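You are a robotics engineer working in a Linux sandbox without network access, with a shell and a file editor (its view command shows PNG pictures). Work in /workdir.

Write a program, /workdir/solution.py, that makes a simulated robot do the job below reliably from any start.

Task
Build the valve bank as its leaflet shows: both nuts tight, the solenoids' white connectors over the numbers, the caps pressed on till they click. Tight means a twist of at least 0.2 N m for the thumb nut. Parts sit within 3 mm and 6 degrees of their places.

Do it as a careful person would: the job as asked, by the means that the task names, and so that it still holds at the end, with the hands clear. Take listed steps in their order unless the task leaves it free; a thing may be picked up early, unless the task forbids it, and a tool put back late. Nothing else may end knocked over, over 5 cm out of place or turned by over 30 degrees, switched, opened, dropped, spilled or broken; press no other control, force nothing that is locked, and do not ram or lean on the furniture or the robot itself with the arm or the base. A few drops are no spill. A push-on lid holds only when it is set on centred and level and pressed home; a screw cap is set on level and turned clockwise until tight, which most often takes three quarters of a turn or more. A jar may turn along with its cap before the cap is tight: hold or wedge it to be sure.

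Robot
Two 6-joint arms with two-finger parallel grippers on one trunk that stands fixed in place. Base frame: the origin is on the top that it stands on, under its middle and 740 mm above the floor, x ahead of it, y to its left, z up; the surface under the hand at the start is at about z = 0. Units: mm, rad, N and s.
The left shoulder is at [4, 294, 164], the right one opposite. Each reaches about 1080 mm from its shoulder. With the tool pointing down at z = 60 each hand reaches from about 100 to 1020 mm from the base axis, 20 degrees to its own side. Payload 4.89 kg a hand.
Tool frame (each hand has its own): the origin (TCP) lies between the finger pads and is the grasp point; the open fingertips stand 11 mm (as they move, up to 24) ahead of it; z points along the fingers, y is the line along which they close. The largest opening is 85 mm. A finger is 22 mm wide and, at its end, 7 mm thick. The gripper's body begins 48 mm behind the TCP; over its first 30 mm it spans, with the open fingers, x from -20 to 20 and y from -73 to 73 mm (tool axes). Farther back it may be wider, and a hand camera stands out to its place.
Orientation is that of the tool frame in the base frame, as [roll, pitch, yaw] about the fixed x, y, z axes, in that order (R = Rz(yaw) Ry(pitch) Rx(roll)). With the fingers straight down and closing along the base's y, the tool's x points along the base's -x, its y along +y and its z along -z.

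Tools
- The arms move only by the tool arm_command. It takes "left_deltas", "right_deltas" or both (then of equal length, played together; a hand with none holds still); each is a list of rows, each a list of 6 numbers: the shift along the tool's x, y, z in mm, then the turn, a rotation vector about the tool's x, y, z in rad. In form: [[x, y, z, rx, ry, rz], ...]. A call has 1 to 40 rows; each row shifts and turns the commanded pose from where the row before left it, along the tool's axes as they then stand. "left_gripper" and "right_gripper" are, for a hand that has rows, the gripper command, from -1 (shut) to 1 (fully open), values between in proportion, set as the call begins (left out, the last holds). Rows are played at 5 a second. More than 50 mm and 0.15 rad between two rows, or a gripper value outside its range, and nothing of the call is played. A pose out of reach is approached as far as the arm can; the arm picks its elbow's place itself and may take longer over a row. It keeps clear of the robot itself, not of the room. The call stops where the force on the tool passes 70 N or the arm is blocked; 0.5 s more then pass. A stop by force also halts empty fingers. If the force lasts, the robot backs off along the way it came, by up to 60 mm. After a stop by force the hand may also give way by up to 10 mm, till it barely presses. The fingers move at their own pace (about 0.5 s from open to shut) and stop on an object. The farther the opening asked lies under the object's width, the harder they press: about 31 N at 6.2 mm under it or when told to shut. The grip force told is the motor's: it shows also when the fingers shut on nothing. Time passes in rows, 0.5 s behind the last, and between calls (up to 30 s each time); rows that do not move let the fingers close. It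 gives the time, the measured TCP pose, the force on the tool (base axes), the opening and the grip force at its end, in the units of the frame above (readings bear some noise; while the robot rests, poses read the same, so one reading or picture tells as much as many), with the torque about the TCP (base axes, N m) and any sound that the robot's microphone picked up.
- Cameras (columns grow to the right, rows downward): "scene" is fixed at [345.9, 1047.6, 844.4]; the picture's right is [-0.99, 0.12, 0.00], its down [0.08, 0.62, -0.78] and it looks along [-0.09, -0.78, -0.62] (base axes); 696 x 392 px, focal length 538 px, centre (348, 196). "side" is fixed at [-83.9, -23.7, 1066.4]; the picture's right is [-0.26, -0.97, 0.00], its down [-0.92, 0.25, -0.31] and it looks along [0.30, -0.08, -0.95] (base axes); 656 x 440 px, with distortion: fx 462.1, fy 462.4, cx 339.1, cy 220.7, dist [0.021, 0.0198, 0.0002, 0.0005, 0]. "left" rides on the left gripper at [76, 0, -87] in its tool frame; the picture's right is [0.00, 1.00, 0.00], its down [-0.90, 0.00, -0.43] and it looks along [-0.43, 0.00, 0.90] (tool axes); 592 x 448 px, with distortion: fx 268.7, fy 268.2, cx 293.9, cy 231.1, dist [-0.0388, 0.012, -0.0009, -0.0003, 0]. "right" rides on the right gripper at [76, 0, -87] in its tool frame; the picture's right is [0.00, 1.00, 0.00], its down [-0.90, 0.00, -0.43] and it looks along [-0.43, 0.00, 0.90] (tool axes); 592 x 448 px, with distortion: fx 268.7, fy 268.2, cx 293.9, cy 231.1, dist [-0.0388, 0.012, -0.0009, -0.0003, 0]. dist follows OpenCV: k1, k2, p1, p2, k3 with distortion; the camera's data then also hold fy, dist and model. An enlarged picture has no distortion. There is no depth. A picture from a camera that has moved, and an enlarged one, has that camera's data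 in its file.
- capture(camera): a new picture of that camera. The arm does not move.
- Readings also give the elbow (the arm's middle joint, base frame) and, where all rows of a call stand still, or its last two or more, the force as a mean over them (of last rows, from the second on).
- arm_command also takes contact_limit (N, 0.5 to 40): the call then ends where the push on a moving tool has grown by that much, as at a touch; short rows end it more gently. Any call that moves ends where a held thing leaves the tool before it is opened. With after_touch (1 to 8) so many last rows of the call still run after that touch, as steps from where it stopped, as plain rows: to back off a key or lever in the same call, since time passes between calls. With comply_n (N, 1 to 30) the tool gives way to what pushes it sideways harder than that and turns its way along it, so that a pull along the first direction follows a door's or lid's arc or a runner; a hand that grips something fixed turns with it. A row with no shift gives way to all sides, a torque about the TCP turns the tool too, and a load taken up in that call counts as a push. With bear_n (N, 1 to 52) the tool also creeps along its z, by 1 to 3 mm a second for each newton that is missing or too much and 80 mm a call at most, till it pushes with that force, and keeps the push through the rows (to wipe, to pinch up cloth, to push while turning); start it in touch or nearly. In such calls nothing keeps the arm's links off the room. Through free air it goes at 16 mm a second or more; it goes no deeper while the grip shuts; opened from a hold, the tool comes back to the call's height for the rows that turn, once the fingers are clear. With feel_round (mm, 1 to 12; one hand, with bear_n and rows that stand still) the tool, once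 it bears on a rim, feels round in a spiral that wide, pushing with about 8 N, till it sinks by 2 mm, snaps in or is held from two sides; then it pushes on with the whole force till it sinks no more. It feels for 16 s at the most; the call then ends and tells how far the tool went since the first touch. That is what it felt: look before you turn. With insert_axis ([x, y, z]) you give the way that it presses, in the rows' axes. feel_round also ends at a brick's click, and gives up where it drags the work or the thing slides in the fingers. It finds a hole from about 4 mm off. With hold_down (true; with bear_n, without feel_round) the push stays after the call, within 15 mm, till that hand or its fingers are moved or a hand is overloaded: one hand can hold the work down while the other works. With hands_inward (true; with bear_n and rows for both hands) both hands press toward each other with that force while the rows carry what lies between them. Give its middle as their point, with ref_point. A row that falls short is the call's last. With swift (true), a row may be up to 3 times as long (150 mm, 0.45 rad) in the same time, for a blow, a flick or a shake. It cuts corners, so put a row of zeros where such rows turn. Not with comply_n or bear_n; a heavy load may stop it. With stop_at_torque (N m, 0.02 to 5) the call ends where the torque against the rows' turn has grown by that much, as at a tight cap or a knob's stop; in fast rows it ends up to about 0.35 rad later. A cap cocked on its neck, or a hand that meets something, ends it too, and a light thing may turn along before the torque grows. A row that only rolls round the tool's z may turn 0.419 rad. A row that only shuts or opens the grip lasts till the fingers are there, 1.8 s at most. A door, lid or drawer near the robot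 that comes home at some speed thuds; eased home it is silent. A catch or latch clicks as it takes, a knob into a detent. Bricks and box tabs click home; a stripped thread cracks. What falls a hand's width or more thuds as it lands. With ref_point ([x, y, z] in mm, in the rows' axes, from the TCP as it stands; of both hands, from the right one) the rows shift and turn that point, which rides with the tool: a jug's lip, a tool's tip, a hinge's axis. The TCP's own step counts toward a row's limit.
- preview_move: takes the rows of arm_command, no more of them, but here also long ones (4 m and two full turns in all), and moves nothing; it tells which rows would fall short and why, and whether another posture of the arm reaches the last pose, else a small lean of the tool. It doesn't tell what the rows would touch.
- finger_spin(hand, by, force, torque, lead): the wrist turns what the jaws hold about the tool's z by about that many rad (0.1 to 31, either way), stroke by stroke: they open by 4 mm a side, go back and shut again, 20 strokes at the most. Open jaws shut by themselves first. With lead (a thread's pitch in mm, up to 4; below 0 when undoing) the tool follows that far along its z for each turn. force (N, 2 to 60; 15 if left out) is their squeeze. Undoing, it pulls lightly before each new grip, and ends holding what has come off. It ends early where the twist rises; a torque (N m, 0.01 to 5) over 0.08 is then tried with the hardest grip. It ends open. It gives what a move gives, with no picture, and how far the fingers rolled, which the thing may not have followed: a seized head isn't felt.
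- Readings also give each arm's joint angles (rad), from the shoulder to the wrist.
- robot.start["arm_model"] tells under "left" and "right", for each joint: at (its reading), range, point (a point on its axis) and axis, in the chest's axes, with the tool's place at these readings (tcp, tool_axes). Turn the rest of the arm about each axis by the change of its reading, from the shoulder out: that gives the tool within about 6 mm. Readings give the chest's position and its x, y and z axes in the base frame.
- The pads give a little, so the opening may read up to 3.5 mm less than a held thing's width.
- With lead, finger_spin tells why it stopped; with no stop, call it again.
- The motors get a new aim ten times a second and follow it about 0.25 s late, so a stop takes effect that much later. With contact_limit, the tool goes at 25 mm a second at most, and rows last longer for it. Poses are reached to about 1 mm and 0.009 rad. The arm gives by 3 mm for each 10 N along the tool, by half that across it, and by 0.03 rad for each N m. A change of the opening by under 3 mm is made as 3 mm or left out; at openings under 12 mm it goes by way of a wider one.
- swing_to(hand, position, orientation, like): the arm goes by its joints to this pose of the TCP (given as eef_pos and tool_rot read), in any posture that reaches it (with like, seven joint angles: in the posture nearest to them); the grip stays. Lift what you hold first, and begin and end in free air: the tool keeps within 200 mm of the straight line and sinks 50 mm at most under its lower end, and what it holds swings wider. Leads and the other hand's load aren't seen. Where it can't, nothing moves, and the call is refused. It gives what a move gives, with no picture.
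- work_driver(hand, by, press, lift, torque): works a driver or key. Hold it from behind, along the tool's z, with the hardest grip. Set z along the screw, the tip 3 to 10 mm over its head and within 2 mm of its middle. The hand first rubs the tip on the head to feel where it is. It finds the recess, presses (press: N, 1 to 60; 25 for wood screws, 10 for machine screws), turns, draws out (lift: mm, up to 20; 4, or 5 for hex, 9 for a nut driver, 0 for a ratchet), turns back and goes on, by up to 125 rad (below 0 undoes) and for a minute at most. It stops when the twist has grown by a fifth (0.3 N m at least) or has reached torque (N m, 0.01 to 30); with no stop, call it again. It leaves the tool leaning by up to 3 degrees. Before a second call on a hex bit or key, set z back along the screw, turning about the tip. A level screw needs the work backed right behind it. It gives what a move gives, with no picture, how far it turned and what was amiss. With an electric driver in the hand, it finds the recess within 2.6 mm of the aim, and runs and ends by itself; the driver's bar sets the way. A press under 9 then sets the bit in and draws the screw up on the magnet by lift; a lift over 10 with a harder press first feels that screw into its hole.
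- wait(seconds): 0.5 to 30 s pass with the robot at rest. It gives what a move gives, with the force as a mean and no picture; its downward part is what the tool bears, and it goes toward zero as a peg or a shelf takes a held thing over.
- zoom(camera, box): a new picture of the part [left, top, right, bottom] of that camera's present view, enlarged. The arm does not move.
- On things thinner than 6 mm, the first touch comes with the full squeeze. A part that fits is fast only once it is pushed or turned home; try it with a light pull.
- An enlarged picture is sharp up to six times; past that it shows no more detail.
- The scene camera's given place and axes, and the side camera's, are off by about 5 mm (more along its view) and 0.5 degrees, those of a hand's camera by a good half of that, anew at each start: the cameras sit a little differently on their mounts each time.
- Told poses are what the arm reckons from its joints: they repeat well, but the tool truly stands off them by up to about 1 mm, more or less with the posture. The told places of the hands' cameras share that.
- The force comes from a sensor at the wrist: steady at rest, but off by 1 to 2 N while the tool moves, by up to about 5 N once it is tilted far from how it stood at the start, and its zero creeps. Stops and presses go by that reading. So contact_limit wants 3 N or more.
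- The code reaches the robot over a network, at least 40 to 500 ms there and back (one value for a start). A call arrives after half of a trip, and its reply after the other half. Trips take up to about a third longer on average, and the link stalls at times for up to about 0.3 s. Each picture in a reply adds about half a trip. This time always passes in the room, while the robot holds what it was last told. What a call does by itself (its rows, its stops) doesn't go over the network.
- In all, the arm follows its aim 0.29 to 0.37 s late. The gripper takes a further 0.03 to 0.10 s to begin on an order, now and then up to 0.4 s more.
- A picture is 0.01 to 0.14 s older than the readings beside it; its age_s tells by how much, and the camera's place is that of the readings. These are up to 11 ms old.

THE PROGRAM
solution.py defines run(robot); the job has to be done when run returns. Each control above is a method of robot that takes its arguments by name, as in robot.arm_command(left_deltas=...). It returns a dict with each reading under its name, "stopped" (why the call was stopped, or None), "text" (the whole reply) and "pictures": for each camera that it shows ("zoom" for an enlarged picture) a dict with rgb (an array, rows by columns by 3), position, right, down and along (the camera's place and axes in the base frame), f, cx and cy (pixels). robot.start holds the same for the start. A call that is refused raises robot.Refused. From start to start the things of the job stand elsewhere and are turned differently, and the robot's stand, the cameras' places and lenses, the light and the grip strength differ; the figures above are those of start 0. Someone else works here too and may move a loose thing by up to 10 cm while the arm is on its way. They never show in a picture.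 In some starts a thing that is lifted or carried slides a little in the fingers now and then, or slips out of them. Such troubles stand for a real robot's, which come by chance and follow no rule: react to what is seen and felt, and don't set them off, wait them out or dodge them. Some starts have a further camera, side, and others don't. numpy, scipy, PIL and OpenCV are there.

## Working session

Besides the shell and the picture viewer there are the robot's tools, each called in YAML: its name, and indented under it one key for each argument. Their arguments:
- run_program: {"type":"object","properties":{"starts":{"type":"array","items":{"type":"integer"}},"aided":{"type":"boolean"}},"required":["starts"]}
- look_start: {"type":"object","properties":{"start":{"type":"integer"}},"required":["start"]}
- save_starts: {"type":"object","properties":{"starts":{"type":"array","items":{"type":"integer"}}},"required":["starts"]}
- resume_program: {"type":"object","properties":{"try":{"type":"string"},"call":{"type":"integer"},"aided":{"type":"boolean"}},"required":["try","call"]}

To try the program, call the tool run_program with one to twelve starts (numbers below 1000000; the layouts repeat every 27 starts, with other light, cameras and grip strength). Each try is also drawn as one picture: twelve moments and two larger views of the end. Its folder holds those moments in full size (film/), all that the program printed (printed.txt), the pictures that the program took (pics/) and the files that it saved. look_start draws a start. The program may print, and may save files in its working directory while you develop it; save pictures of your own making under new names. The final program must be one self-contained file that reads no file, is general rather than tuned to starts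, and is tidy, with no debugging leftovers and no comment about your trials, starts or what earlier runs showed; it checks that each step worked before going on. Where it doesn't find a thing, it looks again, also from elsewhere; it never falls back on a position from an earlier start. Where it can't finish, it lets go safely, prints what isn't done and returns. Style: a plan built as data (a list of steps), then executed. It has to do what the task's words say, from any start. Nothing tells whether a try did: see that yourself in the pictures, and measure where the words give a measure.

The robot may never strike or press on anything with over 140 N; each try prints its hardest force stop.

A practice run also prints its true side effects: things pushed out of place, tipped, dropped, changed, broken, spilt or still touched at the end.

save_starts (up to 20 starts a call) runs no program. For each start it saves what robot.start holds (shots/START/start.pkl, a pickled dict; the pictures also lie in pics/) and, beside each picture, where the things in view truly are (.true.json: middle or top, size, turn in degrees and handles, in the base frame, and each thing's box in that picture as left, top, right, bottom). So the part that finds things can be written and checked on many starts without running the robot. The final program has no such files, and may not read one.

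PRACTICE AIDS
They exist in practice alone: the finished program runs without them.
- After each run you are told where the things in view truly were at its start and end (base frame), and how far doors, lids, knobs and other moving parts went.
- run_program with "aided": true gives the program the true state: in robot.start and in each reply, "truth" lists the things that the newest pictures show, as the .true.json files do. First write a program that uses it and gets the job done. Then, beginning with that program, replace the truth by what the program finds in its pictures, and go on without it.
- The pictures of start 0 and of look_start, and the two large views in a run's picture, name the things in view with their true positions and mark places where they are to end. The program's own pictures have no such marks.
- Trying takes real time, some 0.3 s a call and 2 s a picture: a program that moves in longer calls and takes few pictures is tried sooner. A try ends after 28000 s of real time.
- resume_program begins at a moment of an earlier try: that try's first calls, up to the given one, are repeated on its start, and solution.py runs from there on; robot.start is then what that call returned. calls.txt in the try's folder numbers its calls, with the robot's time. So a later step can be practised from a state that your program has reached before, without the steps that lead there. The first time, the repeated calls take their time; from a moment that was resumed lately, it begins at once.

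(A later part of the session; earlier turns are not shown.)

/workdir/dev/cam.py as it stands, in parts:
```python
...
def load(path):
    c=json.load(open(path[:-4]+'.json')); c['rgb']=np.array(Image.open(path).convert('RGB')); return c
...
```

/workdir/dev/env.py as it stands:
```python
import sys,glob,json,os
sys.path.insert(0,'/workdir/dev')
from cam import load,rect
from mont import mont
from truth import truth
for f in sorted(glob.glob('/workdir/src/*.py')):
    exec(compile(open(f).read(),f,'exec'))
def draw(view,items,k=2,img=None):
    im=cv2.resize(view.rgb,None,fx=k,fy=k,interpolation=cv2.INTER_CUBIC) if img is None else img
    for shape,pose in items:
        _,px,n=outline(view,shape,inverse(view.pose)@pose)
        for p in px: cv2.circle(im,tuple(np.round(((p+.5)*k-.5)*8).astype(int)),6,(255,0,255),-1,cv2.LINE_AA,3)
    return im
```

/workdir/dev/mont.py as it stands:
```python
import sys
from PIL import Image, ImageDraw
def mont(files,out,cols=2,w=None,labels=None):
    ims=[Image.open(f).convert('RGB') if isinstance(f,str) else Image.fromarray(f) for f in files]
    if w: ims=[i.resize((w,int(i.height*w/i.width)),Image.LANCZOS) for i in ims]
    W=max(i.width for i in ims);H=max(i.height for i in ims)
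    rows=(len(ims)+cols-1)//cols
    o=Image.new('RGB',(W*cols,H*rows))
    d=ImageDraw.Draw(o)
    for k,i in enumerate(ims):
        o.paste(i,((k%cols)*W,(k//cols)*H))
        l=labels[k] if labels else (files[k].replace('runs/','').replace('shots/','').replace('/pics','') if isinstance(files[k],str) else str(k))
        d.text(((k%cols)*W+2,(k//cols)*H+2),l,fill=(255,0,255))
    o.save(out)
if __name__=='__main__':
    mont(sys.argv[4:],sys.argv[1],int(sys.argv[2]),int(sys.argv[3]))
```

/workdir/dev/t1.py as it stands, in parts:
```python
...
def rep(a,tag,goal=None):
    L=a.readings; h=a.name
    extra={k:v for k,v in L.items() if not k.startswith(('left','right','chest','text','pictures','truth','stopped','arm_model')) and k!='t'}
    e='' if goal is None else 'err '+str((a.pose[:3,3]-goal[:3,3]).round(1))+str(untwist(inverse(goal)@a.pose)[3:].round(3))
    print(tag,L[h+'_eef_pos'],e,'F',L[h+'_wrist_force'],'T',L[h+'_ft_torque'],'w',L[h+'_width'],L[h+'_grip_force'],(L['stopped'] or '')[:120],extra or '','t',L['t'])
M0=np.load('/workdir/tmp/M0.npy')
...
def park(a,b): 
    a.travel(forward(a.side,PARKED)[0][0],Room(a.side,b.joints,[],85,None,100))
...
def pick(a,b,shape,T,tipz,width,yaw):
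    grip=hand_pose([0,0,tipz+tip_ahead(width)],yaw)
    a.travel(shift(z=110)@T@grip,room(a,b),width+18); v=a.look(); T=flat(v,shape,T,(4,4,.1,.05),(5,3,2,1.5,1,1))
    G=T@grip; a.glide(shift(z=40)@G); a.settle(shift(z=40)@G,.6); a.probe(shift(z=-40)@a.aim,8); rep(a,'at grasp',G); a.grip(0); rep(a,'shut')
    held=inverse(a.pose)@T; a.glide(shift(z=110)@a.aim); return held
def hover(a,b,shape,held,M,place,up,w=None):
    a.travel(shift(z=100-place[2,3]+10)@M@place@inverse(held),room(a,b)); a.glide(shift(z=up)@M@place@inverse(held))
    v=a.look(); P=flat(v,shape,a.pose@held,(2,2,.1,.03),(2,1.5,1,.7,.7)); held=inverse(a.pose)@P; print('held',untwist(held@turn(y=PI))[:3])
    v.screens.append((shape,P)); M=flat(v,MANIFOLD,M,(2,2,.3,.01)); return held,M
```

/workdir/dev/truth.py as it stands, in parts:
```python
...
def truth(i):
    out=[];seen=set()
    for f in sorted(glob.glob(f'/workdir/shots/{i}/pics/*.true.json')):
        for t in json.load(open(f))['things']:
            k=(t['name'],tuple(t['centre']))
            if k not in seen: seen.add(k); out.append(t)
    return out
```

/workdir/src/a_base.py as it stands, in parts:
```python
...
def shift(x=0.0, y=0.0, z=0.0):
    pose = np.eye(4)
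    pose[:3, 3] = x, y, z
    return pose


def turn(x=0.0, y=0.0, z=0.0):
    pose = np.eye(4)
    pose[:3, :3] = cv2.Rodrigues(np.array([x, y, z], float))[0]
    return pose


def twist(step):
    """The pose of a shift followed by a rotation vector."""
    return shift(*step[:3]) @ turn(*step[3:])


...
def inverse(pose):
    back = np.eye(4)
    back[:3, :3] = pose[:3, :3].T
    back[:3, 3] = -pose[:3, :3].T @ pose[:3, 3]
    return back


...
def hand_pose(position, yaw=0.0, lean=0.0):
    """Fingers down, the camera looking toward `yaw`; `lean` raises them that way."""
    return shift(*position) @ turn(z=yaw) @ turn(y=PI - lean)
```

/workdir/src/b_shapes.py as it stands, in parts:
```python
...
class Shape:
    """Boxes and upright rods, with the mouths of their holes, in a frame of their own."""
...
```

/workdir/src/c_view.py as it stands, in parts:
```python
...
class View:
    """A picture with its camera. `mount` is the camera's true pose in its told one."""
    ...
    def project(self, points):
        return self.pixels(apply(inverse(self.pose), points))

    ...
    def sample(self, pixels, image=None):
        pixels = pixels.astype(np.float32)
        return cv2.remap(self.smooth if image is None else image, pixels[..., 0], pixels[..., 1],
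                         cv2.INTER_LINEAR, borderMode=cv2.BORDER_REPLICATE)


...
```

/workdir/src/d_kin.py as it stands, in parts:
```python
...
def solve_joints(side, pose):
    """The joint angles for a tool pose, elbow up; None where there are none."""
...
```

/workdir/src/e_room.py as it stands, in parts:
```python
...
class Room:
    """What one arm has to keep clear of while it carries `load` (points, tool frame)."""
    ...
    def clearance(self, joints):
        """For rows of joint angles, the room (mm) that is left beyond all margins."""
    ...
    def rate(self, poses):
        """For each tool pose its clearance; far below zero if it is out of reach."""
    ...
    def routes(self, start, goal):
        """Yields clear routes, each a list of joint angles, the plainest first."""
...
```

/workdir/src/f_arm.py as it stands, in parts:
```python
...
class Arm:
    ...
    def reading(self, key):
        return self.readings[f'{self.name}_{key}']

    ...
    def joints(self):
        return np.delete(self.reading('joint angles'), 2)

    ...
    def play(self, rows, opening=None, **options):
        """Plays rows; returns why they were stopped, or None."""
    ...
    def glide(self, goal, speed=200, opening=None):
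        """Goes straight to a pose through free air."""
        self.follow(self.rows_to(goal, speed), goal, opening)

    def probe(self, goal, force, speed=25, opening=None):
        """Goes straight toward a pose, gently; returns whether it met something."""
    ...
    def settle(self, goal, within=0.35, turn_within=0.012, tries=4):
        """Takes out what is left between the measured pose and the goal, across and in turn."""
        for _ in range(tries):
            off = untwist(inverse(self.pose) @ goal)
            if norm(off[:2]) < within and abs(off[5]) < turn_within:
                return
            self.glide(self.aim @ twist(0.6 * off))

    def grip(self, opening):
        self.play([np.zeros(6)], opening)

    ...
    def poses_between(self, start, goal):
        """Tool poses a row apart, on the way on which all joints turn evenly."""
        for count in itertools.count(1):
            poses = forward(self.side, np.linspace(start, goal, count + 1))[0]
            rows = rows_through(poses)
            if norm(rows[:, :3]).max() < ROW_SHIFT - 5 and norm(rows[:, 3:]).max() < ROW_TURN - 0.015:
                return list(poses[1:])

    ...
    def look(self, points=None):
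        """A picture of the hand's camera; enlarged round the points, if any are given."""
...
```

```bash
cd /workdir; grep -v -E '^(left_|right_|chest|t:)' runs/013_start0/printed.txt | cut -c1-330; tail -14 runs/013_start0/calls.txt; python3 dev/mont.py tmp/a.png 3 592 $(ls runs/013_start0/pics/*.png | tail -6)
```

```text
  fit [ 0.54   1.346 -0.008  0.   ] 0.86 93
at grasp [228.0, -245.2, 30.6] err [-0.5 -0.5  0.2][0.002 0.003 0.005] F [-0.1, -0.3, 0.2] T [0.05, -0.01, -0.01] w 42.8 0.1   t 160.2
shut [228.1, -245.2, 30.8]  F [0.0, 0.1, 0.7] T [0.03, -0.03, -0.01] w 24.5 30.8   t 161.5
  fit [ 0.694 -0.148 -0.01   0.   ] 0.55 78
held [-0.892  0.945 30.814]
  fit [ 0.056  0.33  -0.107  0.002] 0.88 317
above [203.4, 48.0, 104.2] err [ 0.1  0.5 -0. ][ 0.004 -0.001  0.001] F [0.0, 0.3, -0.8] T [-0.04, -0.02, -0.01] w 24.5 30.6   t 171.0
down [203.4, 47.2, 96.1] err [ 0.1 -0.3  7.9][ 0.004 -0.001  0.001] F [0.7, -0.3, 0.7] T [0.01, 0.07, 0.01] w 24.5 31.6 stopped in row 4 (left hand): the force on the tool changed by as much as was asked; the commanded pose now lies on the   t 172.6
bear [203.4, 47.2, 96.1] err [ 0.1 -0.3  7.9][ 0.004 -0.001  0.001] F [0.0, 0.7, 3.3] T [-0.03, 0.05, 0.01] w 24.5 30.1   t 174.4
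spin [204.3, 47.0, 91.3] err [ 1.  -0.5  3.1][-0.01  -0.012 -2.963] F [0.1, -0.4, 0.2] T [0.07, 0.02, -0.02] w 37.6 0.1  {'fingers rolled': 19.024, 'strokes': 7} t 237.6
fingers rolled: 19.024
strokes: 7
spin [205.1, 46.5, 88.3] err [ 1.8 -1.   0.1][-0.001 -0.026 -2.954] F [0.4, -0.4, -0.3] T [0.05, 0.05, -0.01] w 38.1 0.0  {'fingers rolled': 15.708, 'strokes': 6} t 297.6
fingers rolled: 15.708
strokes: 6
spin [204.2, 46.9, 86.4] err [ 0.9 -0.6 -1.8][-0.008  0.01   1.353] F [0.8, -0.3, -0.2] T [0.04, 0.1, 0.0] w 37.2 0.0  {'fingers rolled': 7.453, 'strokes': 7} t 357.9
fingers rolled: 7.453
strokes: 7
115 166.7 s capture
116 167.9 s arm_command
117 168.9 s arm_command
118 170.0 s arm_command
119 171.0 s arm_command
120 172.6 s arm_command
121 174.4 s arm_command
122 174.6 s zoom
123 237.6 s finger_spin
124 237.8 s zoom
125 297.6 s finger_spin
126 297.9 s zoom
127 357.9 s finger_spin
128 358.2 s zoom
```

View /workdir/tmp/a.png

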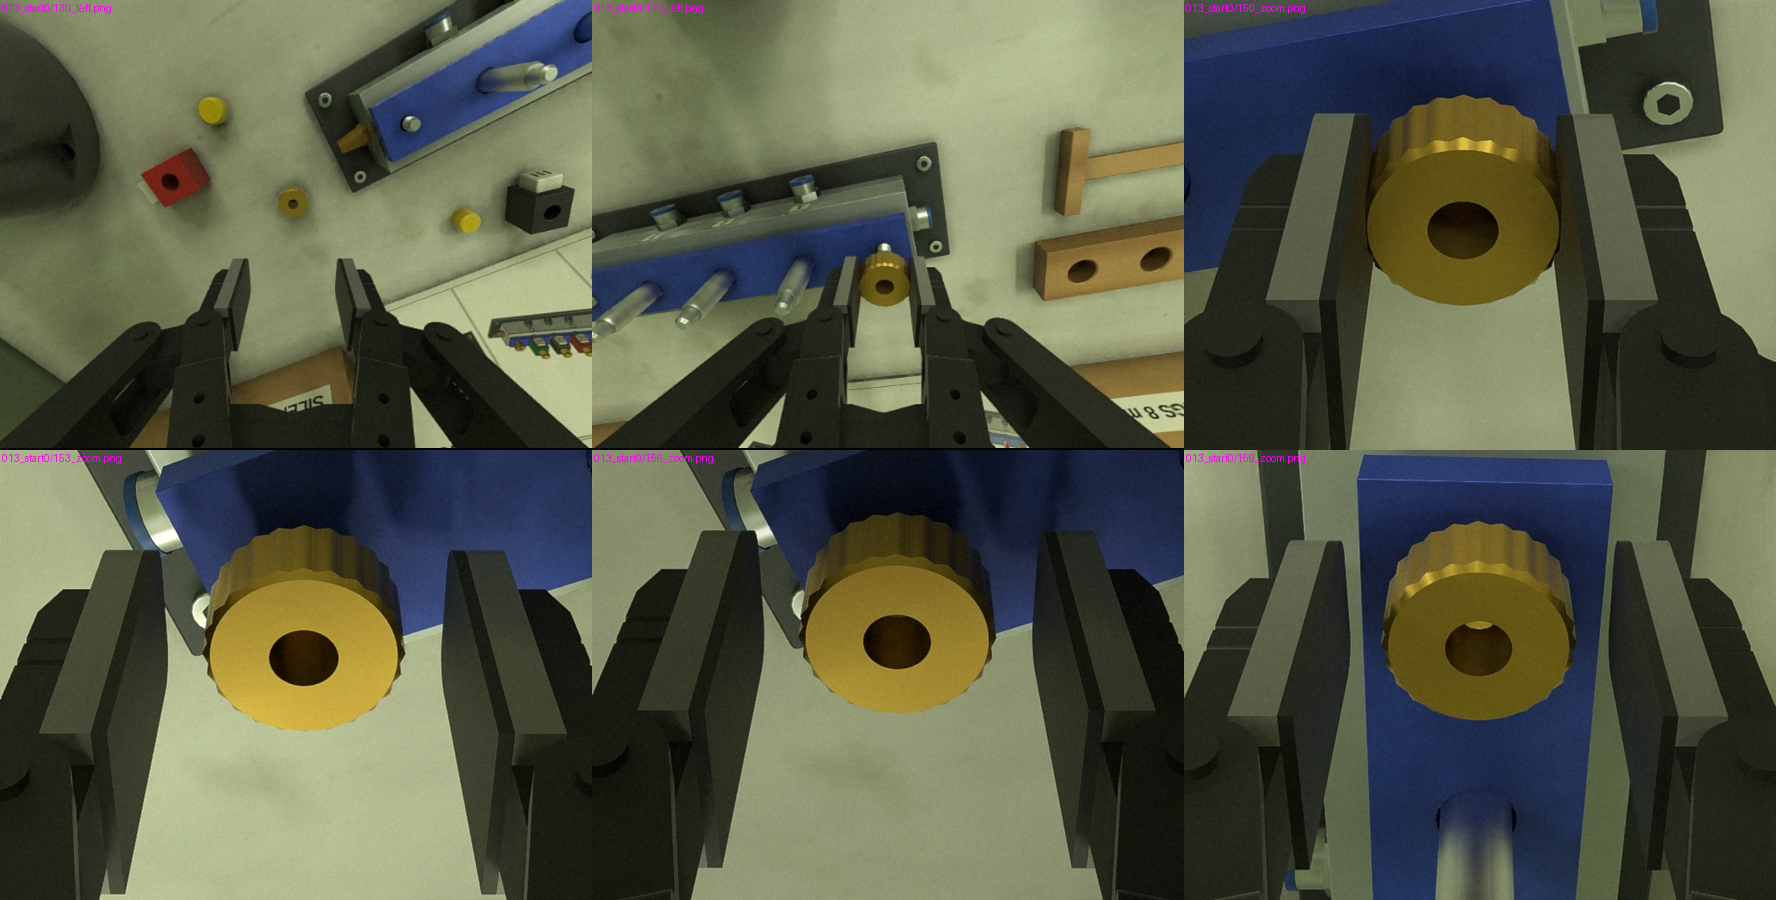

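```bash
cd /workdir; cat > solution.py <<'EOF'
exec(open('/workdir/dev/t1.py').read())
def run(robot):
    l=Arm(robot,'left'); r=Arm(robot,'right')
    robot.start['pictures']={'right':load('/workdir/start0/pics/000_right.png'),'left':load('/workdir/start0/pics/000_left.png')}
    rep(l,'start'); print(l.joints)
    l.grip(0); rep(l,'shut')
    for i in range(14):
        l.play([[0,0,0,0,0,.06],[0]*6,[0]*6]); rep(l,'turn %.3f'%l.joints[5])
        if abs(l.reading('ft_torque')[2])>1.0: break
    l.grip(36); rep(l,'open')
    l.readings=robot.finger_spin(hand='left',by=6,lead=1.25,torque=.4); rep(l,'spin'); print([x for x in l.readings['text'].split('\n') if not x.startswith(('left','right'))])
    l.look()
EOF
```

```text
(no output)
```

resume_program:
  try: "runs/013_start0"
  call: 127

```text
start 0: the program ran to its end; ended at 412 s after 18 calls; force stops 0; side effects: none; picture: runs/014_start0/film.png
truly, at the start (base frame, mm): valve cartridge middle [312.0, 61.0, 39.0], turned -15.0 degrees; valve cartridge middle [350.0, 248.0, 39.0], turned -160.0 degrees; valve cartridge middle [339.0, 133.0, 39.0], turned 61.0 degrees; clamp bar middle [200.0, 259.0, 18.0], turned -91.0 degrees; red solenoid middle [163.0, -322.0, 16.0], turned -3.0 degrees; black solenoid middle [326.0, -61.0, 16.0], turned -104.0 degrees; green solenoid middle [361.0, -431.0, 16.0], turned -128.0 degrees; thumb nut middle [47.0, -130.0, 9.0], turned -53.0 degrees; thumb nut middle [228.0, -246.0, 9.0], turned -14.0 degrees; solenoid cap middle [137.0, -264.0, 8.0], turned 153.0 degrees; solenoid cap middle [322.0, -118.0, 8.0], turned -91.0 degrees; solenoid cap middle [13.0, -76.0, 8.0], turned -72.0 degrees; valve bank leaflet middle [485.0, -53.0,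 133.0], turned -92.0 degrees; stock carton middle [549.0, -370.0, 50.0], turned -89.0 degrees; stock carton middle [549.0, -550.0, 65.0], turned -90.0 degrees; stock carton middle [549.0, 264.0, 45.0], turned -91.0 degrees
truly, at the end (base frame, mm): valve cartridge middle [204.0, -105.0, 61.0], turned -14.0 degrees; valve cartridge middle [204.0, -1.0, 61.0], turned -162.0 degrees; valve cartridge middle [204.0, -53.0, 61.0], turned 61.0 degrees; clamp bar middle [204.0, -54.0, 54.0], turned -90.0 degrees; red solenoid middle [163.0, -322.0, 16.0], turned -3.0 degrees; black solenoid middle [326.0, -61.0, 16.0], turned -104.0 degrees; green solenoid middle [361.0, -431.0, 16.0], turned -128.0 degrees; thumb nut middle [47.0, -130.0, 9.0], turned -53.0 degrees; thumb nut middle [204.0, 47.0, 67.0], turned -61.0 degrees; solenoid cap middle [137.0, -264.0, 8.0], turned 153.0 degrees; solenoid cap middle [322.0, -118.0, 8.0], turned -91.0 degrees; solenoid cap middle [13.0, -76.0, 8.0], turned -72.0 degrees; bar rest middle [200.0, 259.0, 7.0], turned -91.0 degrees; cartridge rack middle [277.0, 247.0, 10.0], turned -90.0 degrees; valve bank leaflet middle [485.0, -53.0, 133.0], turned -92.0 degrees; stock carton middle [549.0, 264.0, 45.0], turned -91.0 degrees
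start [204.1, 47.0, 86.5]  F [0.8, -0.3, -0.2] T [0.04, 0.1, 0.0] w 37.2 0.1  {'fingers rolled': 7.453, 'strokes': 7} t 357.9
[ 0.862 -0.033  2.327  2.283  1.574 -0.693]
shut [204.1, 47.0, 86.6]  F [0.6, -0.3, 0.2] T [0.05, 0.13, -0.03] w 25.2 30.8   t 359.1
turn -0.752 [204.1, 47.0, 86.6]  F [0.3, -0.2, 0.2] T [0.07, 0.09, 0.09] w 25.2 31.0   t 360.6
turn -0.812 [204.0, 47.0, 86.6]  F [0.0, 0.0, 0.0] T [0.03, 0.01, 0.02] w 25.2 30.4   t 362.0
turn -0.869 [204.0, 47.0, 86.5]  F [0.0, -0.8, -0.4] T [0.06, -0.04, -0.1] w 24.8 31.0   t 363.5
turn -0.930 [204.1, 47.1, 86.5]  F [0.3, 0.2, 0.4] T [0.08, 0.0, 0.12] w 24.5 30.9   t 364.9
turn -0.984 [204.1, 47.1, 86.5]  F [-0.6, 0.4, 1.1] T [0.02, 0.02, 0.24] w 24.8 30.5   t 366.3
turn -1.047 [204.1, 47.1, 86.5]  F [0.6, -0.6, -0.1] T [-0.02, 0.0, 0.22] w 24.8 30.8   t 367.8
turn -1.103 [204.1, 47.2, 86.5]  F [-0.3, 0.4, 0.3] T [-0.02, -0.05, 0.2] w 25.2 30.6   t 369.2
turn -1.162 [204.1, 47.2, 86.4]  F [-0.3, 0.9, 0.7] T [-0.05, -0.05, 0.17] w 25.2 31.0   t 370.7
turn -1.232 [204.3, 47.2, 86.4]  F [1.1, -0.4, -0.2] T [0.03, 0.1, 0.14] w 25.2 30.9   t 372.1
turn -1.299 [204.2, 47.2, 86.4]  F [-1.1, 0.4, 0.9] T [-0.02, -0.02, 0.08] w 25.2 30.6   t 373.6
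turn -1.354 [204.2, 47.2, 86.4]  F [0.3, -0.6, -0.1] T [0.08, 0.05, -0.03] w 25.2 31.5   t 375.0
turn -1.417 [204.2, 47.2, 86.4]  F [-0.9, 0.2, 0.7] T [0.05, -0.08, -0.03] w 24.8 31.1   t 376.5
turn -1.471 [204.4, 47.3, 86.4]  F [0.8, 0.5, 0.0] T [-0.07, -0.06, 0.13] w 24.5 30.8   t 377.9
turn -1.529 [204.4, 47.4, 86.3]  F [0.5, -0.5, -0.2] T [0.07, 0.0, 0.22] w 24.8 30.4   t 379.3
open [204.4, 47.3, 86.3]  F [0.1, 0.0, -0.1] T [0.01, 0.02, -0.01] w 36.0 0.1   t 380.6
spin [203.1, 47.2, 85.9]  F [0.1, 0.0, -0.4] T [0.01, 0.0, 0.0] w 37.2 0.1  {'fingers rolled': 6.004, 'strokes': 3} t 412.0
['t: 412.0', 'chest position: [-0.0, -0.1, 164.1]', 'chest axes: [[1.0, 0.0, 0.0], [0.0, 1.0, 0.0], [0.0, 0.0, 1.0]]', 'fingers rolled: 6.004', 'strokes: 3']
```

```bash
cd /workdir; cat > solution.py <<'EOF'
exec(open('/workdir/dev/t1.py').read())
def nuts(robot,a):
    t=robot.capture(camera=a.name)['truth']
    t=t['things'] if isinstance(t,dict) else t
    print('     ',[(x['centre'],x['yaw'],x['tilt']) for x in t if 'nut' in x['name'] and x['centre'][2]>30])
def run(robot):
    l=Arm(robot,'left'); r=Arm(robot,'right')
    robot.start['pictures']={'right':load('/workdir/start0/pics/000_right.png'),'left':load('/workdir/start0/pics/000_left.png')}
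    l.grip(0)
    for tq in (.2,.3,.4,.55):
        q=l.joints[5]; l.play([[0,0,0,0,0,.04]]*14,stop_at_torque=tq); rep(l,'tq %.2f turned %.3f'%(tq,l.joints[5]-q))
        l.grip(34); l.glide(l.aim@turn(z=-.3)); l.grip(0)
    nuts(robot,l)
    l.grip(40); l.glide(shift(z=60)@l.aim)
    l.mount=np.load('/workdir/tmp/mount0.npy'); M=M0
    park(l,r); r.mount=twist([1.094,3.783,-5.322,0.011,-0.002,-0.002]); M=shift(203.611,-53.071,.507)@turn(z=-1.57023)
    held=pick(r,l,NUT,shift(47,-130,0),6.5,24.6,2.6)
    place=shift(100,0,57.6)@turn(z=PI/2-1.2)
    held,M=hover(r,l,NUT,held,M,place,16)
    G=M@place@inverse(held)
    r.settle(shift(z=16)@G,.3); rep(r,'above',shift(z=16)@G)
    hit=r.probe(shift(z=-20)@r.aim,4); rep(r,'down',G); print(r.joints); nuts(robot,r)
EOF
python3 -c "
exec(open('dev/t1.py').read())
R=Room(-1,PARKED,[],43)
for y in np.arange(-3,3,.5): print(y,R.rate([hand_pose([47,-130,z],y) for z in (30,80,140)]),R.rate([hand_pose([204,-153,z],y) for z in (88,140)]),solve_joints(-1,hand_pose([204,-153,88],y)))
"
```

```text
-3.0 [ 7.342 42.628 54.111] [ 65.342 107.   ] [ 0.619 -0.34   2.553  2.212  1.571 -2.665]
-2.5 [ 7.342 43.803 50.22 ] [-1000. -1000.] None
-2.0 [-1000. -1000. -1000.] [ 65.342 107.   ] [ 0.619 -0.34   2.553  2.212  1.571  2.619]
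-1.5 [ 5.708 24.455 34.641] [ 65.342 107.   ] [ 0.619 -0.34   2.553  2.212  1.571  2.119]
-1.0 [ 7.342 14.62  19.51 ] [ 65.342 107.   ] [ 0.619 -0.34   2.553  2.212  1.571  1.619]
-0.5 [ 7.342 41.51  41.307] [ 65.342 107.   ] [ 0.619 -0.34   2.553  2.212  1.571  1.119]
0.0 [ 7.342 44.67  58.69 ] [ 65.342 107.   ] [ 0.619 -0.34   2.553  2.212  1.571  0.619]
0.5 [ 7.342 42.129 49.175] [65.342 93.587] [ 0.619 -0.34   2.553  2.212  1.571  0.119]
1.0 [ 7.342 52.108 59.858] [ 65.342 100.416] [ 0.619 -0.34   2.553  2.212  1.571 -0.381]
1.5 [ 7.342 57.342 67.01 ] [ 65.342 107.   ] [ 0.619 -0.34   2.553  2.212  1.571 -0.881]
2.0 [ 7.342 55.685 61.224] [ 65.342 107.   ] [ 0.619 -0.34   2.553  2.212  1.571 -1.381]
2.5 [ 7.342 56.293 63.598] [ 65.342 107.   ] [ 0.619 -0.34   2.553  2.212  1.571 -1.881]
```

```bash
cd /workdir; sed -i 's/turn(z=PI\/2-1.2)/turn(z=1.87+.4)/' solution.py; cat >> solution.py <<'EOF'
    r.play([np.zeros(6)]*5,bear_n=6,comply_n=2); rep(r,'bear',G)
    for k in range(9):
        q=r.joints[5]; n=int((2.9-q)/.41)
        s=r.play([[0,0,1.25*.41/2/PI,0,0,.41]]*n,stop_at_torque=.2); rep(r,'stroke %.2f'%(r.joints[5]-q),G); nuts(robot,r)
        if s: break
        r.grip(34); r.play([[0,0,0,0,0,-.41]]*14); rep(r,'back',G); r.grip(0)
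    for tq in (.1,.2,.3):
        q=r.joints[5]; r.play([[0,0,0,0,0,.04]]*10,stop_at_torque=tq); rep(r,'tq %.2f turned %.3f'%(tq,r.joints[5]-q)); nuts(robot,r)
        r.grip(34); r.glide(r.aim@turn(z=-.3)); r.grip(0)
EOF
```

```text
(no output)
```

resume_program:
  try: "runs/013_start0"
  call: 127
  aided: true

```text
start 0: the program crashed; ended at 402 s after 24 calls; force stops 0; side effects: none; picture: runs/015_start0/film.png
truly, at the start (base frame, mm): valve cartridge middle [312.0, 61.0, 39.0], turned -15.0 degrees; valve cartridge middle [350.0, 248.0, 39.0], turned -160.0 degrees; valve cartridge middle [339.0, 133.0, 39.0], turned 61.0 degrees; clamp bar middle [200.0, 259.0, 18.0], turned -91.0 degrees; red solenoid middle [163.0, -322.0, 16.0], turned -3.0 degrees; black solenoid middle [326.0, -61.0, 16.0], turned -104.0 degrees; green solenoid middle [361.0, -431.0, 16.0], turned -128.0 degrees; thumb nut middle [47.0, -130.0, 9.0], turned -53.0 degrees; thumb nut middle [228.0, -246.0, 9.0], turned -14.0 degrees; solenoid cap middle [137.0, -264.0, 8.0], turned 153.0 degrees; solenoid cap middle [322.0, -118.0, 8.0], turned -91.0 degrees; solenoid cap middle [13.0, -76.0, 8.0], turned -72.0 degrees; valve bank leaflet middle [485.0, -53.0, 133.0], turned -92.0 degrees; stock carton middle [549.0, -370.0, 50.0], turned -89.0 degrees; stock carton middle [549.0, -550.0, 65.0], turned -90.0 degrees; stock carton middle [549.0, 264.0, 45.0], turned -91.0 degrees
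truly, at the end (base frame, mm): valve cartridge middle [204.0, -105.0, 61.0], turned -14.0 degrees; valve cartridge middle [204.0, -1.0, 61.0], turned -162.0 degrees; valve cartridge middle [204.0, -53.0, 61.0], turned 61.0 degrees; clamp bar middle [204.0, -54.0, 54.0], turned -90.0 degrees; red solenoid middle [163.0, -322.0, 16.0], turned -3.0 degrees; black solenoid middle [326.0, -61.0, 16.0], turned -104.0 degrees; green solenoid middle [361.0, -431.0, 16.0], turned -128.0 degrees; thumb nut middle [47.0, -130.0, 9.0], turned -53.0 degrees; thumb nut middle [204.0, 47.0, 67.0], turned -60.0 degrees; solenoid cap middle [137.0, -264.0, 8.0], turned 153.0 degrees; solenoid cap middle [322.0, -118.0, 8.0], turned -91.0 degrees; solenoid cap middle [13.0, -76.0, 8.0], turned -72.0 degrees
tq 0.20 turned -0.253 [204.1, 47.1, 86.5]  F [0.1, -0.4, -0.1] T [0.03, 0.01, -0.2] w 24.5 30.6 stopped in row 8 (left hand): the torque grew by the amount asked; the commanded pose is now the measured one  t 361.9
tq 0.30 turned -0.329 [204.0, 47.3, 86.4]  F [0.4, -0.7, -0.3] T [0.12, 0.04, -0.17] w 24.8 30.7 stopped in row 10 (left hand): the torque grew by the amount asked; the commanded pose is now the measured one  t 369.0
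tq 0.40 turned -0.546 [204.2, 47.5, 86.2]  F [0.2, -0.2, -0.4] T [0.02, -0.01, 0.17] w 25.2 30.8   t 377.8
tq 0.55 turned -0.551 [204.3, 47.3, 86.0]  F [0.2, -0.3, 0.1] T [0.02, -0.05, 0.13] w 24.5 30.8   t 385.7
      [([204.0, 47.0, 67.0], -60.0, 0)]
Traceback (most recent call last):
  File "solution.py", line 17, in run
    held=pick(r,l,NUT,shift(47,-130,0),6.5,24.6,2.6)
  File "<string>", line 25, in pick
  File "/workdir/src/f_arm.py", line 139, in travel
    self.follow(rows, poses[-1], opening)
    ~~~~~~~~~~~^^^^^^^^^^^^^^^^^^^^^^^^^^
  File "/workdir/src/f_arm.py", line 74, in follow
    raise Trouble(f'the {self.name} arm was stopped: {stopped}')
<run_path>.Trouble: the right arm was stopped: stopped in row 17 (right hand): the arm was blocked; the commanded pose is now the measured one
```

```bash
cd /workdir; cut -c1-260 runs/015_start0/printed.txt
```

```text
tq 0.20 turned -0.253 [204.1, 47.1, 86.5]  F [0.1, -0.4, -0.1] T [0.03, 0.01, -0.2] w 24.5 30.6 stopped in row 8 (left hand): the torque grew by the amount asked; the commanded pose is now the measured one  t 361.9
tq 0.30 turned -0.329 [204.0, 47.3, 86.4]  F [0.4, -0.7, -0.3] T [0.12, 0.04, -0.17] w 24.8 30.7 stopped in row 10 (left hand): the torque grew by the amount asked; the commanded pose is now the measured one  t 369.0
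tq 0.40 turned -0.546 [204.2, 47.5, 86.2]  F [0.2, -0.2, -0.4] T [0.02, -0.01, 0.17] w 25.2 30.8   t 377.8
tq 0.55 turned -0.551 [204.3, 47.3, 86.0]  F [0.2, -0.3, 0.1] T [0.02, -0.05, 0.13] w 24.5 30.8   t 385.7
      [([204.0, 47.0, 67.0], -60.0, 0)]
Traceback (most recent call last):
  File "solution.py", line 17, in run
    held=pick(r,l,NUT,shift(47,-130,0),6.5,24.6,2.6)
  File "<string>", line 25, in pick
  File "/workdir/src/f_arm.py", line 139, in travel
    self.follow(rows, poses[-1], opening)
    ~~~~~~~~~~~^^^^^^^^^^^^^^^^^^^^^^^^^^
  File "/workdir/src/f_arm.py", line 74, in follow
    raise Trouble(f'the {self.name} arm was stopped: {stopped}')
<run_path>.Trouble: the right arm was stopped: stopped in row 17 (right hand): the arm was blocked; the commanded pose is now the measured one
```

View /workdir/runs/015_start0/film.png

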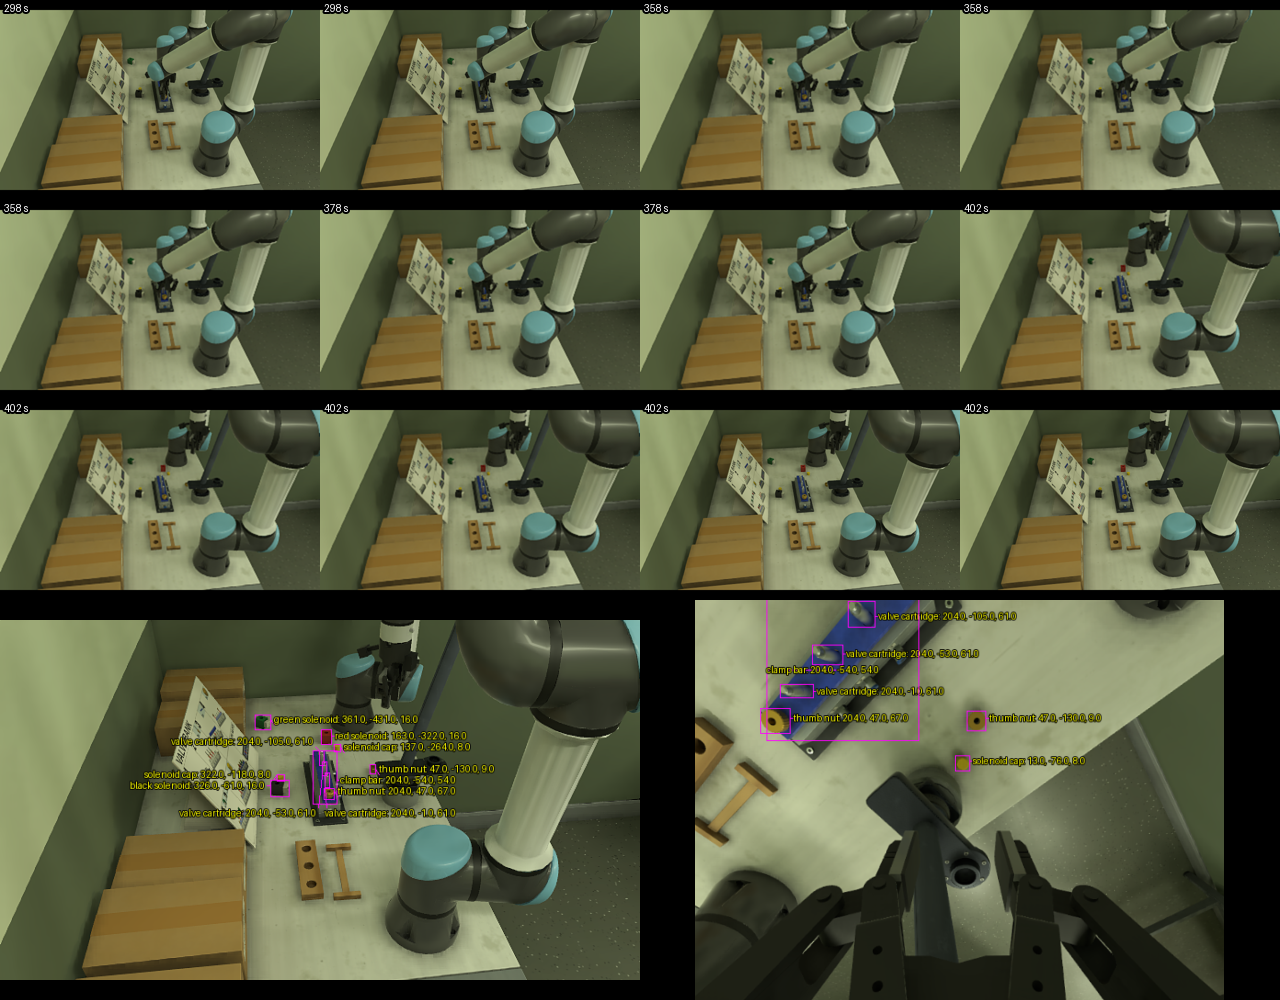

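```bash
cd /workdir; tail -8 runs/015_start0/calls.txt; ls runs/015_start0 runs/015_start0/film; python3 -c "
exec(open('dev/t1.py').read())
R=Room(-1,PARKED,[(Shape([box(300,1400,0,270,'w')]),shift(430+150,0,0))],85,None,90)
g=solve_joints(-1,hand_pose([47,-130,140],2.6))
rt=next(R.routes(PARKED,g)); print(np.array(rt))
a=Arm.__new__(Arm); a.side=-1
for x,y in zip(rt,rt[1:]):
  P=a.poses_between(x,y); Q=np.linspace(x,y,len(P)+1)[1:]
  for p,q,c in zip(P,Q,R.clearance(Q)): print(p[:3,3].round(),q,round(c))
"
```

```text
144 389.6 s arm_command
145 389.9 s capture
146 391.2 s arm_command
147 392.4 s arm_command
148 392.7 s preview_move
149 397.3 s arm_command
150 397.6 s preview_move
151 401.6 s arm_command
runs/015_start0:
calls.txt
film
film.png
pics
printed.txt
solution.py

runs/015_start0/film:
00_298s.png
01_298s.png
02_358s.png
03_358s.png
04_358s.png
05_378s.png
06_378s.png
07_402s.png
08_402s.png
09_402s.png
10_402s.png
11_402s.png
[[ 1.75  -0.1    0.4    0.3    1.571  0.   ]
 [ 1.136 -0.496  2.475  1.98   1.571 -1.464]]
[-101. -243.  706.] [ 1.716 -0.122  0.515  0.393  1.571 -0.081] 24
[ -98. -214.  689.] [ 1.682 -0.144  0.631  0.487  1.571 -0.163] 24
[ -92. -186.  669.] [ 1.648 -0.166  0.746  0.58   1.571 -0.244] 24
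[ -85. -161.  646.] [ 1.614 -0.188  0.861  0.673  1.571 -0.325] 24
[ -76. -138.  620.] [ 1.579 -0.21   0.976  0.767  1.571 -0.407] 24
[ -66. -117.  591.] [ 1.545 -0.232  1.092  0.86   1.571 -0.488] 24
[ -55. -100.  560.] [ 1.511 -0.254  1.207  0.953  1.571 -0.569] 24
[-43. -85. 527.] [ 1.477 -0.276  1.322  1.046  1.571 -0.651] 22
[-31. -74. 492.] [ 1.443 -0.298  1.438  1.14   1.571 -0.732] 17
[-18. -67. 455.] [ 1.409 -0.32   1.553  1.233  1.571 -0.813] 15
[ -6. -62. 417.] [ 1.375 -0.342  1.668  1.326  1.571 -0.895] 16
[  6. -62. 378.] [ 1.341 -0.364  1.784  1.42   1.571 -0.976] 18
[ 17. -65. 338.] [ 1.306 -0.386  1.899  1.513  1.571 -1.057] 21
[ 27. -72. 298.] [ 1.272 -0.408  2.014  1.606  1.571 -1.139] 24
[ 35. -82. 258.] [ 1.238 -0.43   2.129  1.7    1.571 -1.22 ] 24
[ 41. -95. 218.] [ 1.204 -0.452  2.245  1.793  1.571 -1.302] 24
[  45. -111.  179.] [ 1.17  -0.474  2.36   1.886  1.571 -1.383] 24
[  47. -130.  140.] [ 1.136 -0.496  2.475  1.98   1.571 -1.464] 24
```

```bash
cd /workdir; cp solution.py tmp/nut2.py; cat > solution.py <<'EOF'
exec(open('/workdir/dev/t1.py').read())
def run(robot):
    l=Arm(robot,'left'); r=Arm(robot,'right')
    rep(r,'start'); print(r.joints, r.readings['text'][:600])
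    r.look(); robot.capture(camera='scene'); robot.capture(camera='side'); l.look()
EOF
```

```text
(no output)
```

resume_program:
  try: "runs/015_start0"
  call: 151

```text
start 0: the program ran to its end; ended at 403 s after 4 calls; force stops 0; side effects: none; picture: runs/016_start0/film.png
truly, at the start (base frame, mm): valve cartridge middle [312.0, 61.0, 39.0], turned -15.0 degrees; valve cartridge middle [350.0, 248.0, 39.0], turned -160.0 degrees; valve cartridge middle [339.0, 133.0, 39.0], turned 61.0 degrees; clamp bar middle [200.0, 259.0, 18.0], turned -91.0 degrees; red solenoid middle [163.0, -322.0, 16.0], turned -3.0 degrees; black solenoid middle [326.0, -61.0, 16.0], turned -104.0 degrees; green solenoid middle [361.0, -431.0, 16.0], turned -128.0 degrees; thumb nut middle [47.0, -130.0, 9.0], turned -53.0 degrees; thumb nut middle [228.0, -246.0, 9.0], turned -14.0 degrees; solenoid cap middle [137.0, -264.0, 8.0], turned 153.0 degrees; solenoid cap middle [322.0, -118.0, 8.0], turned -91.0 degrees; solenoid cap middle [13.0, -76.0, 8.0], turned -72.0 degrees; valve bank leaflet middle [485.0, -53.0, 133.0], turned -92.0 degrees; stock carton middle [549.0, -370.0, 50.0], turned -89.0 degrees; stock carton middle [549.0, -550.0, 65.0], turned -90.0 degrees; stock carton middle [549.0, 264.0, 45.0], turned -91.0 degrees
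truly, at the end (base frame, mm): valve cartridge middle [204.0, -105.0, 61.0], turned -14.0 degrees; valve cartridge middle [204.0, -1.0, 61.0], turned -162.0 degrees; valve cartridge middle [204.0, -53.0, 61.0], turned 61.0 degrees; clamp bar middle [204.0, -54.0, 54.0], turned -90.0 degrees; red solenoid middle [163.0, -322.0, 16.0], turned -3.0 degrees; black solenoid middle [326.0, -61.0, 16.0], turned -104.0 degrees; green solenoid middle [361.0, -431.0, 16.0], turned -128.0 degrees; thumb nut middle [47.0, -130.0, 9.0], turned -53.0 degrees; thumb nut middle [204.0, 47.0, 67.0], turned -60.0 degrees; solenoid cap middle [137.0, -264.0, 8.0], turned 153.0 degrees; solenoid cap middle [322.0, -118.0, 8.0], turned -91.0 degrees; solenoid cap middle [13.0, -76.0, 8.0], turned -72.0 degrees
start [33.0, -77.9, 269.0]  F [-1.0, 0.9, 0.5] T [-0.12, -0.14, 0.03] w 42.8 0.1 stopped in row 17 (right hand): the arm was blocked; the commanded pose is now the measured one {'the right forearm leant on something, up to 31 N': '', 'stops so far': 1} t 401.6
[ 1.244 -0.414  2.087  1.658  1.566 -1.199] t: 401.6
left_eef_pos: [-103.3, 272.3, 719.5]
left_tool_rot: [3.138, 0.0, 1.389]
left_wrist_force: [0.2, -0.3, -0.3]
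left_ft_torque: [0.05, 0.02, -0.01]
left_width: 40.5
left_grip_force: 0.1
left_joint angles: [1.756, -0.096, 0.0, 0.398, 0.302, 1.574, 0.005]
left_elbow: [61.0, 462.1, 587.1]
right_eef_pos: [33.0, -77.9, 269.0]
right_tool_rot: [3.124, -0.001, -0.697]
right_wrist_force: [-1.0, 0.9, 0.5]
right_ft_torque: [-0.12, -0.14, 0.03]
right_width: 42.8
right_grip_force: 0.1
right_joint angles: [1.244, -0.414, 0.0, 2.087, 1.658, 1.566, -1.199]
right_elbow: [-0.9, -579.0, 553.0]
right joints
```

```bash
cd /workdir; cat > tmp/e.py <<'EOF'
exec(open('/workdir/dev/t1.py').read())
fs=sorted(glob.glob('runs/016_start0/pics/*.png'))
pole=Shape([Rod(20,0,760,'k')],spacing=6); P=shift(0,0,106)@turn(y=-np.arctan(.2218))
mont([draw(View(load(f)),[(pole,P),(MAST_FOOT,np.eye(4))],1.5) for f in fs],'tmp/a.png',2)
EOF
python3 tmp/e.py
```

```text
(no output)
```

View /workdir/tmp/a.png

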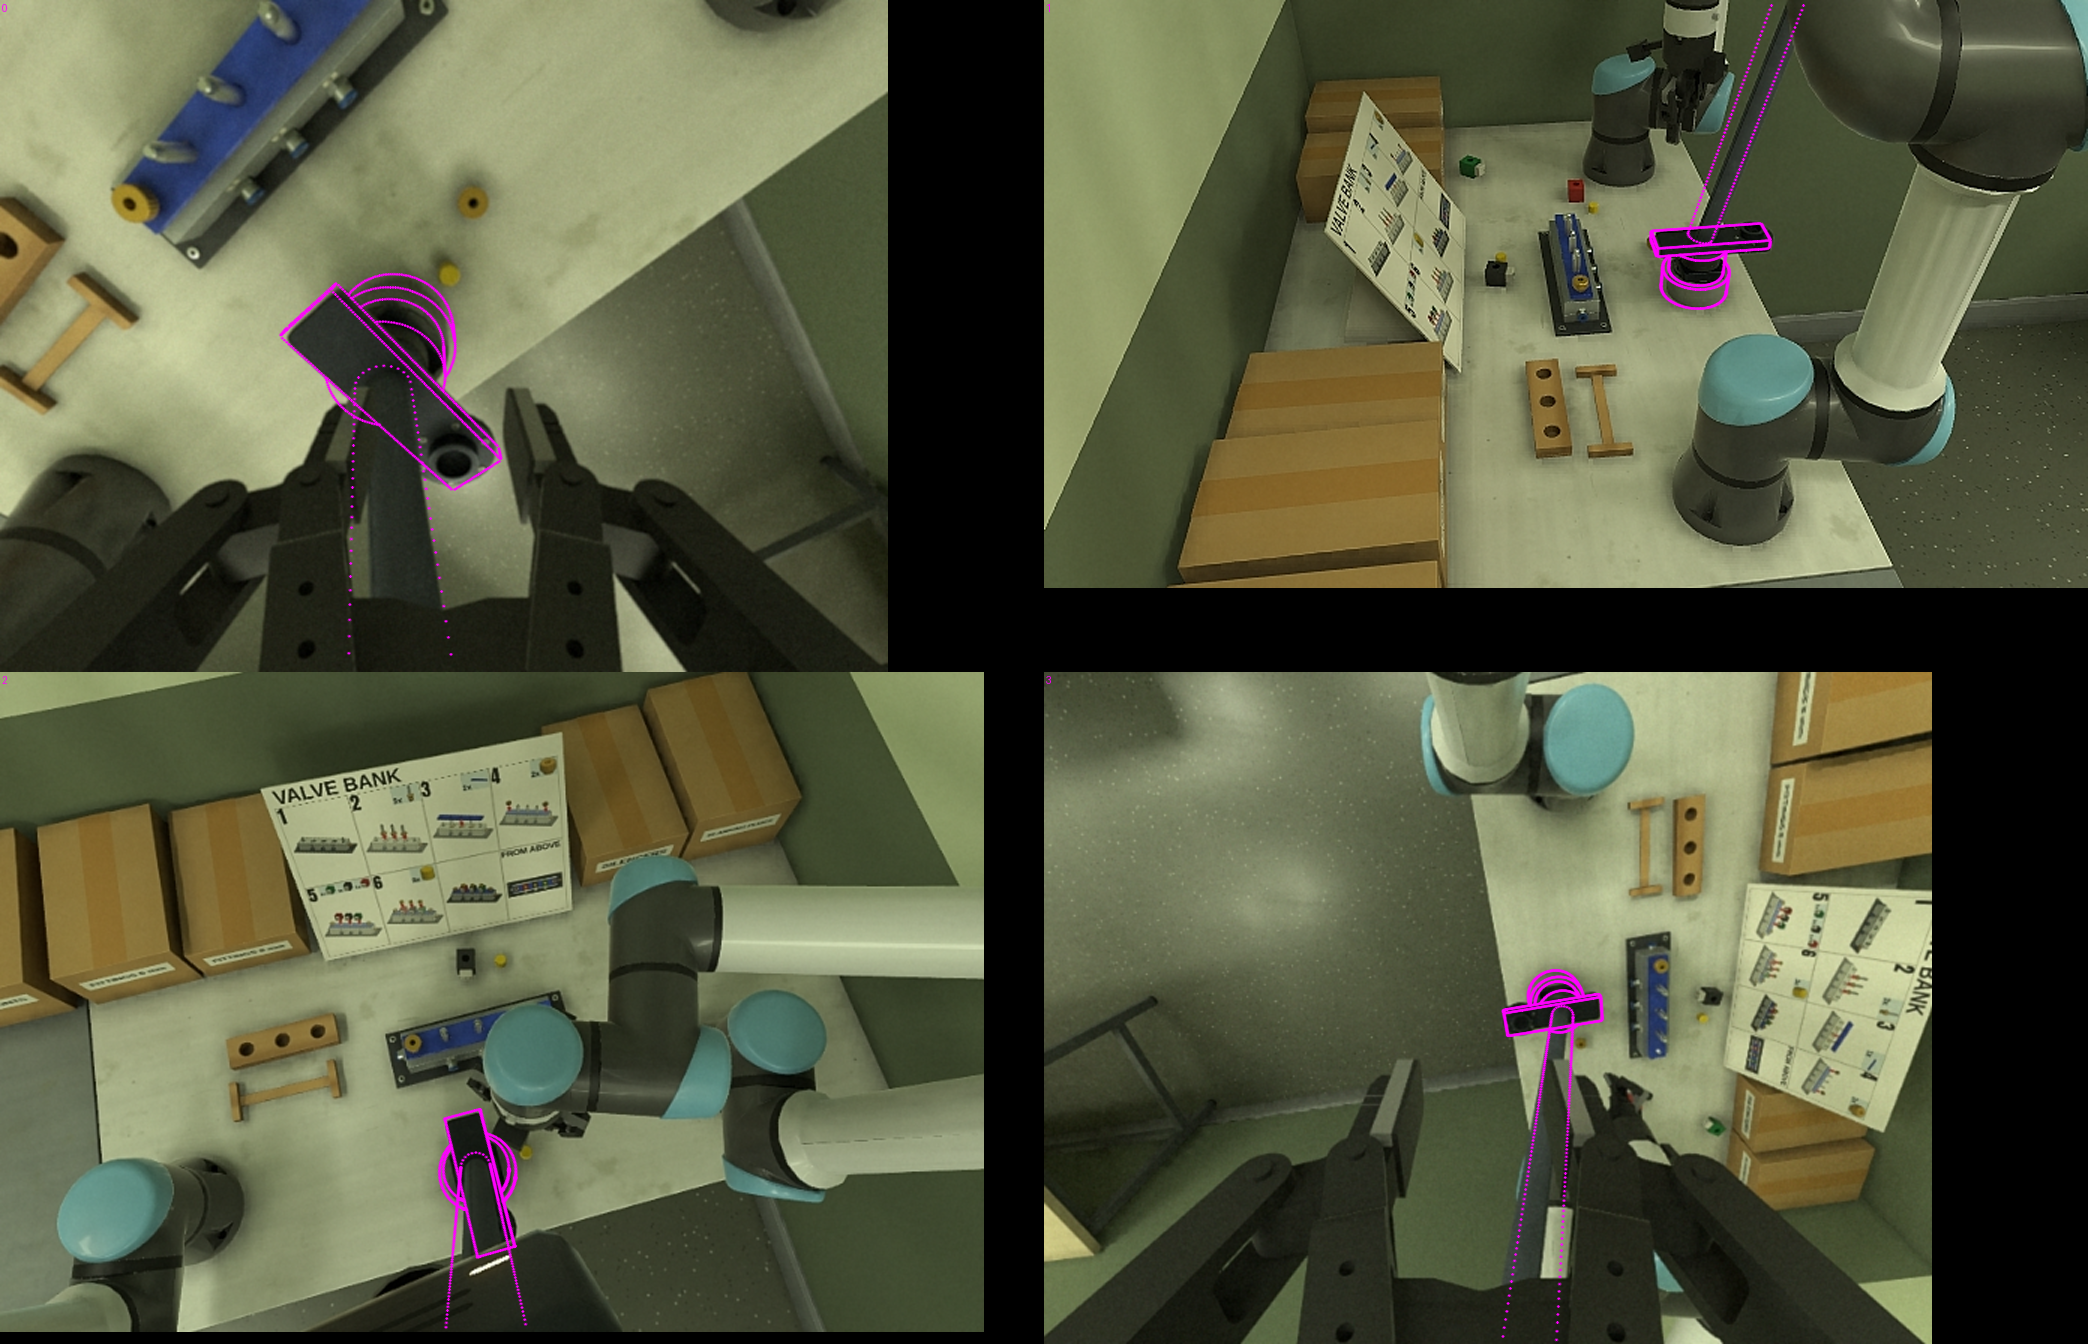

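```bash
cd /workdir
cat > tmp/e.py <<'EOF'
exec(open('/workdir/dev/t1.py').read())
ims=[]
for i in range(27):
    fs=glob.glob(f'shots/{i}/pics/*side.png') or glob.glob(f'shots/{i}/pics/*scene.png')
    v=View(load(fs[0])); T=truth(i)
    X,Y=np.meshgrid(np.arange(800,-200,-4.),np.arange(900,-1000,-4.),indexing='ij')
    im=v.sample(v.project(np.stack([X,Y,0*X],-1)),v.rgb).copy()
    for y in (600,-500,-600,-700,-800): im[::3,int((900-y)/4)]=(255,0,255)
    L=[t['centre'] for t in T if 'leaf' in t['name']]
    ys=[t['centre'][1] for t in T if 'carton' not in t['name']]
    cv2.putText(im,f'{i} {L[0][:2] if L else 0} min {min(ys)}',(5,245),0,.5,(255,255,0))
    ims.append(im)
mont(ims,'tmp/a.png',4)
EOF
python3 tmp/e.py
```

```text
(no output)
```

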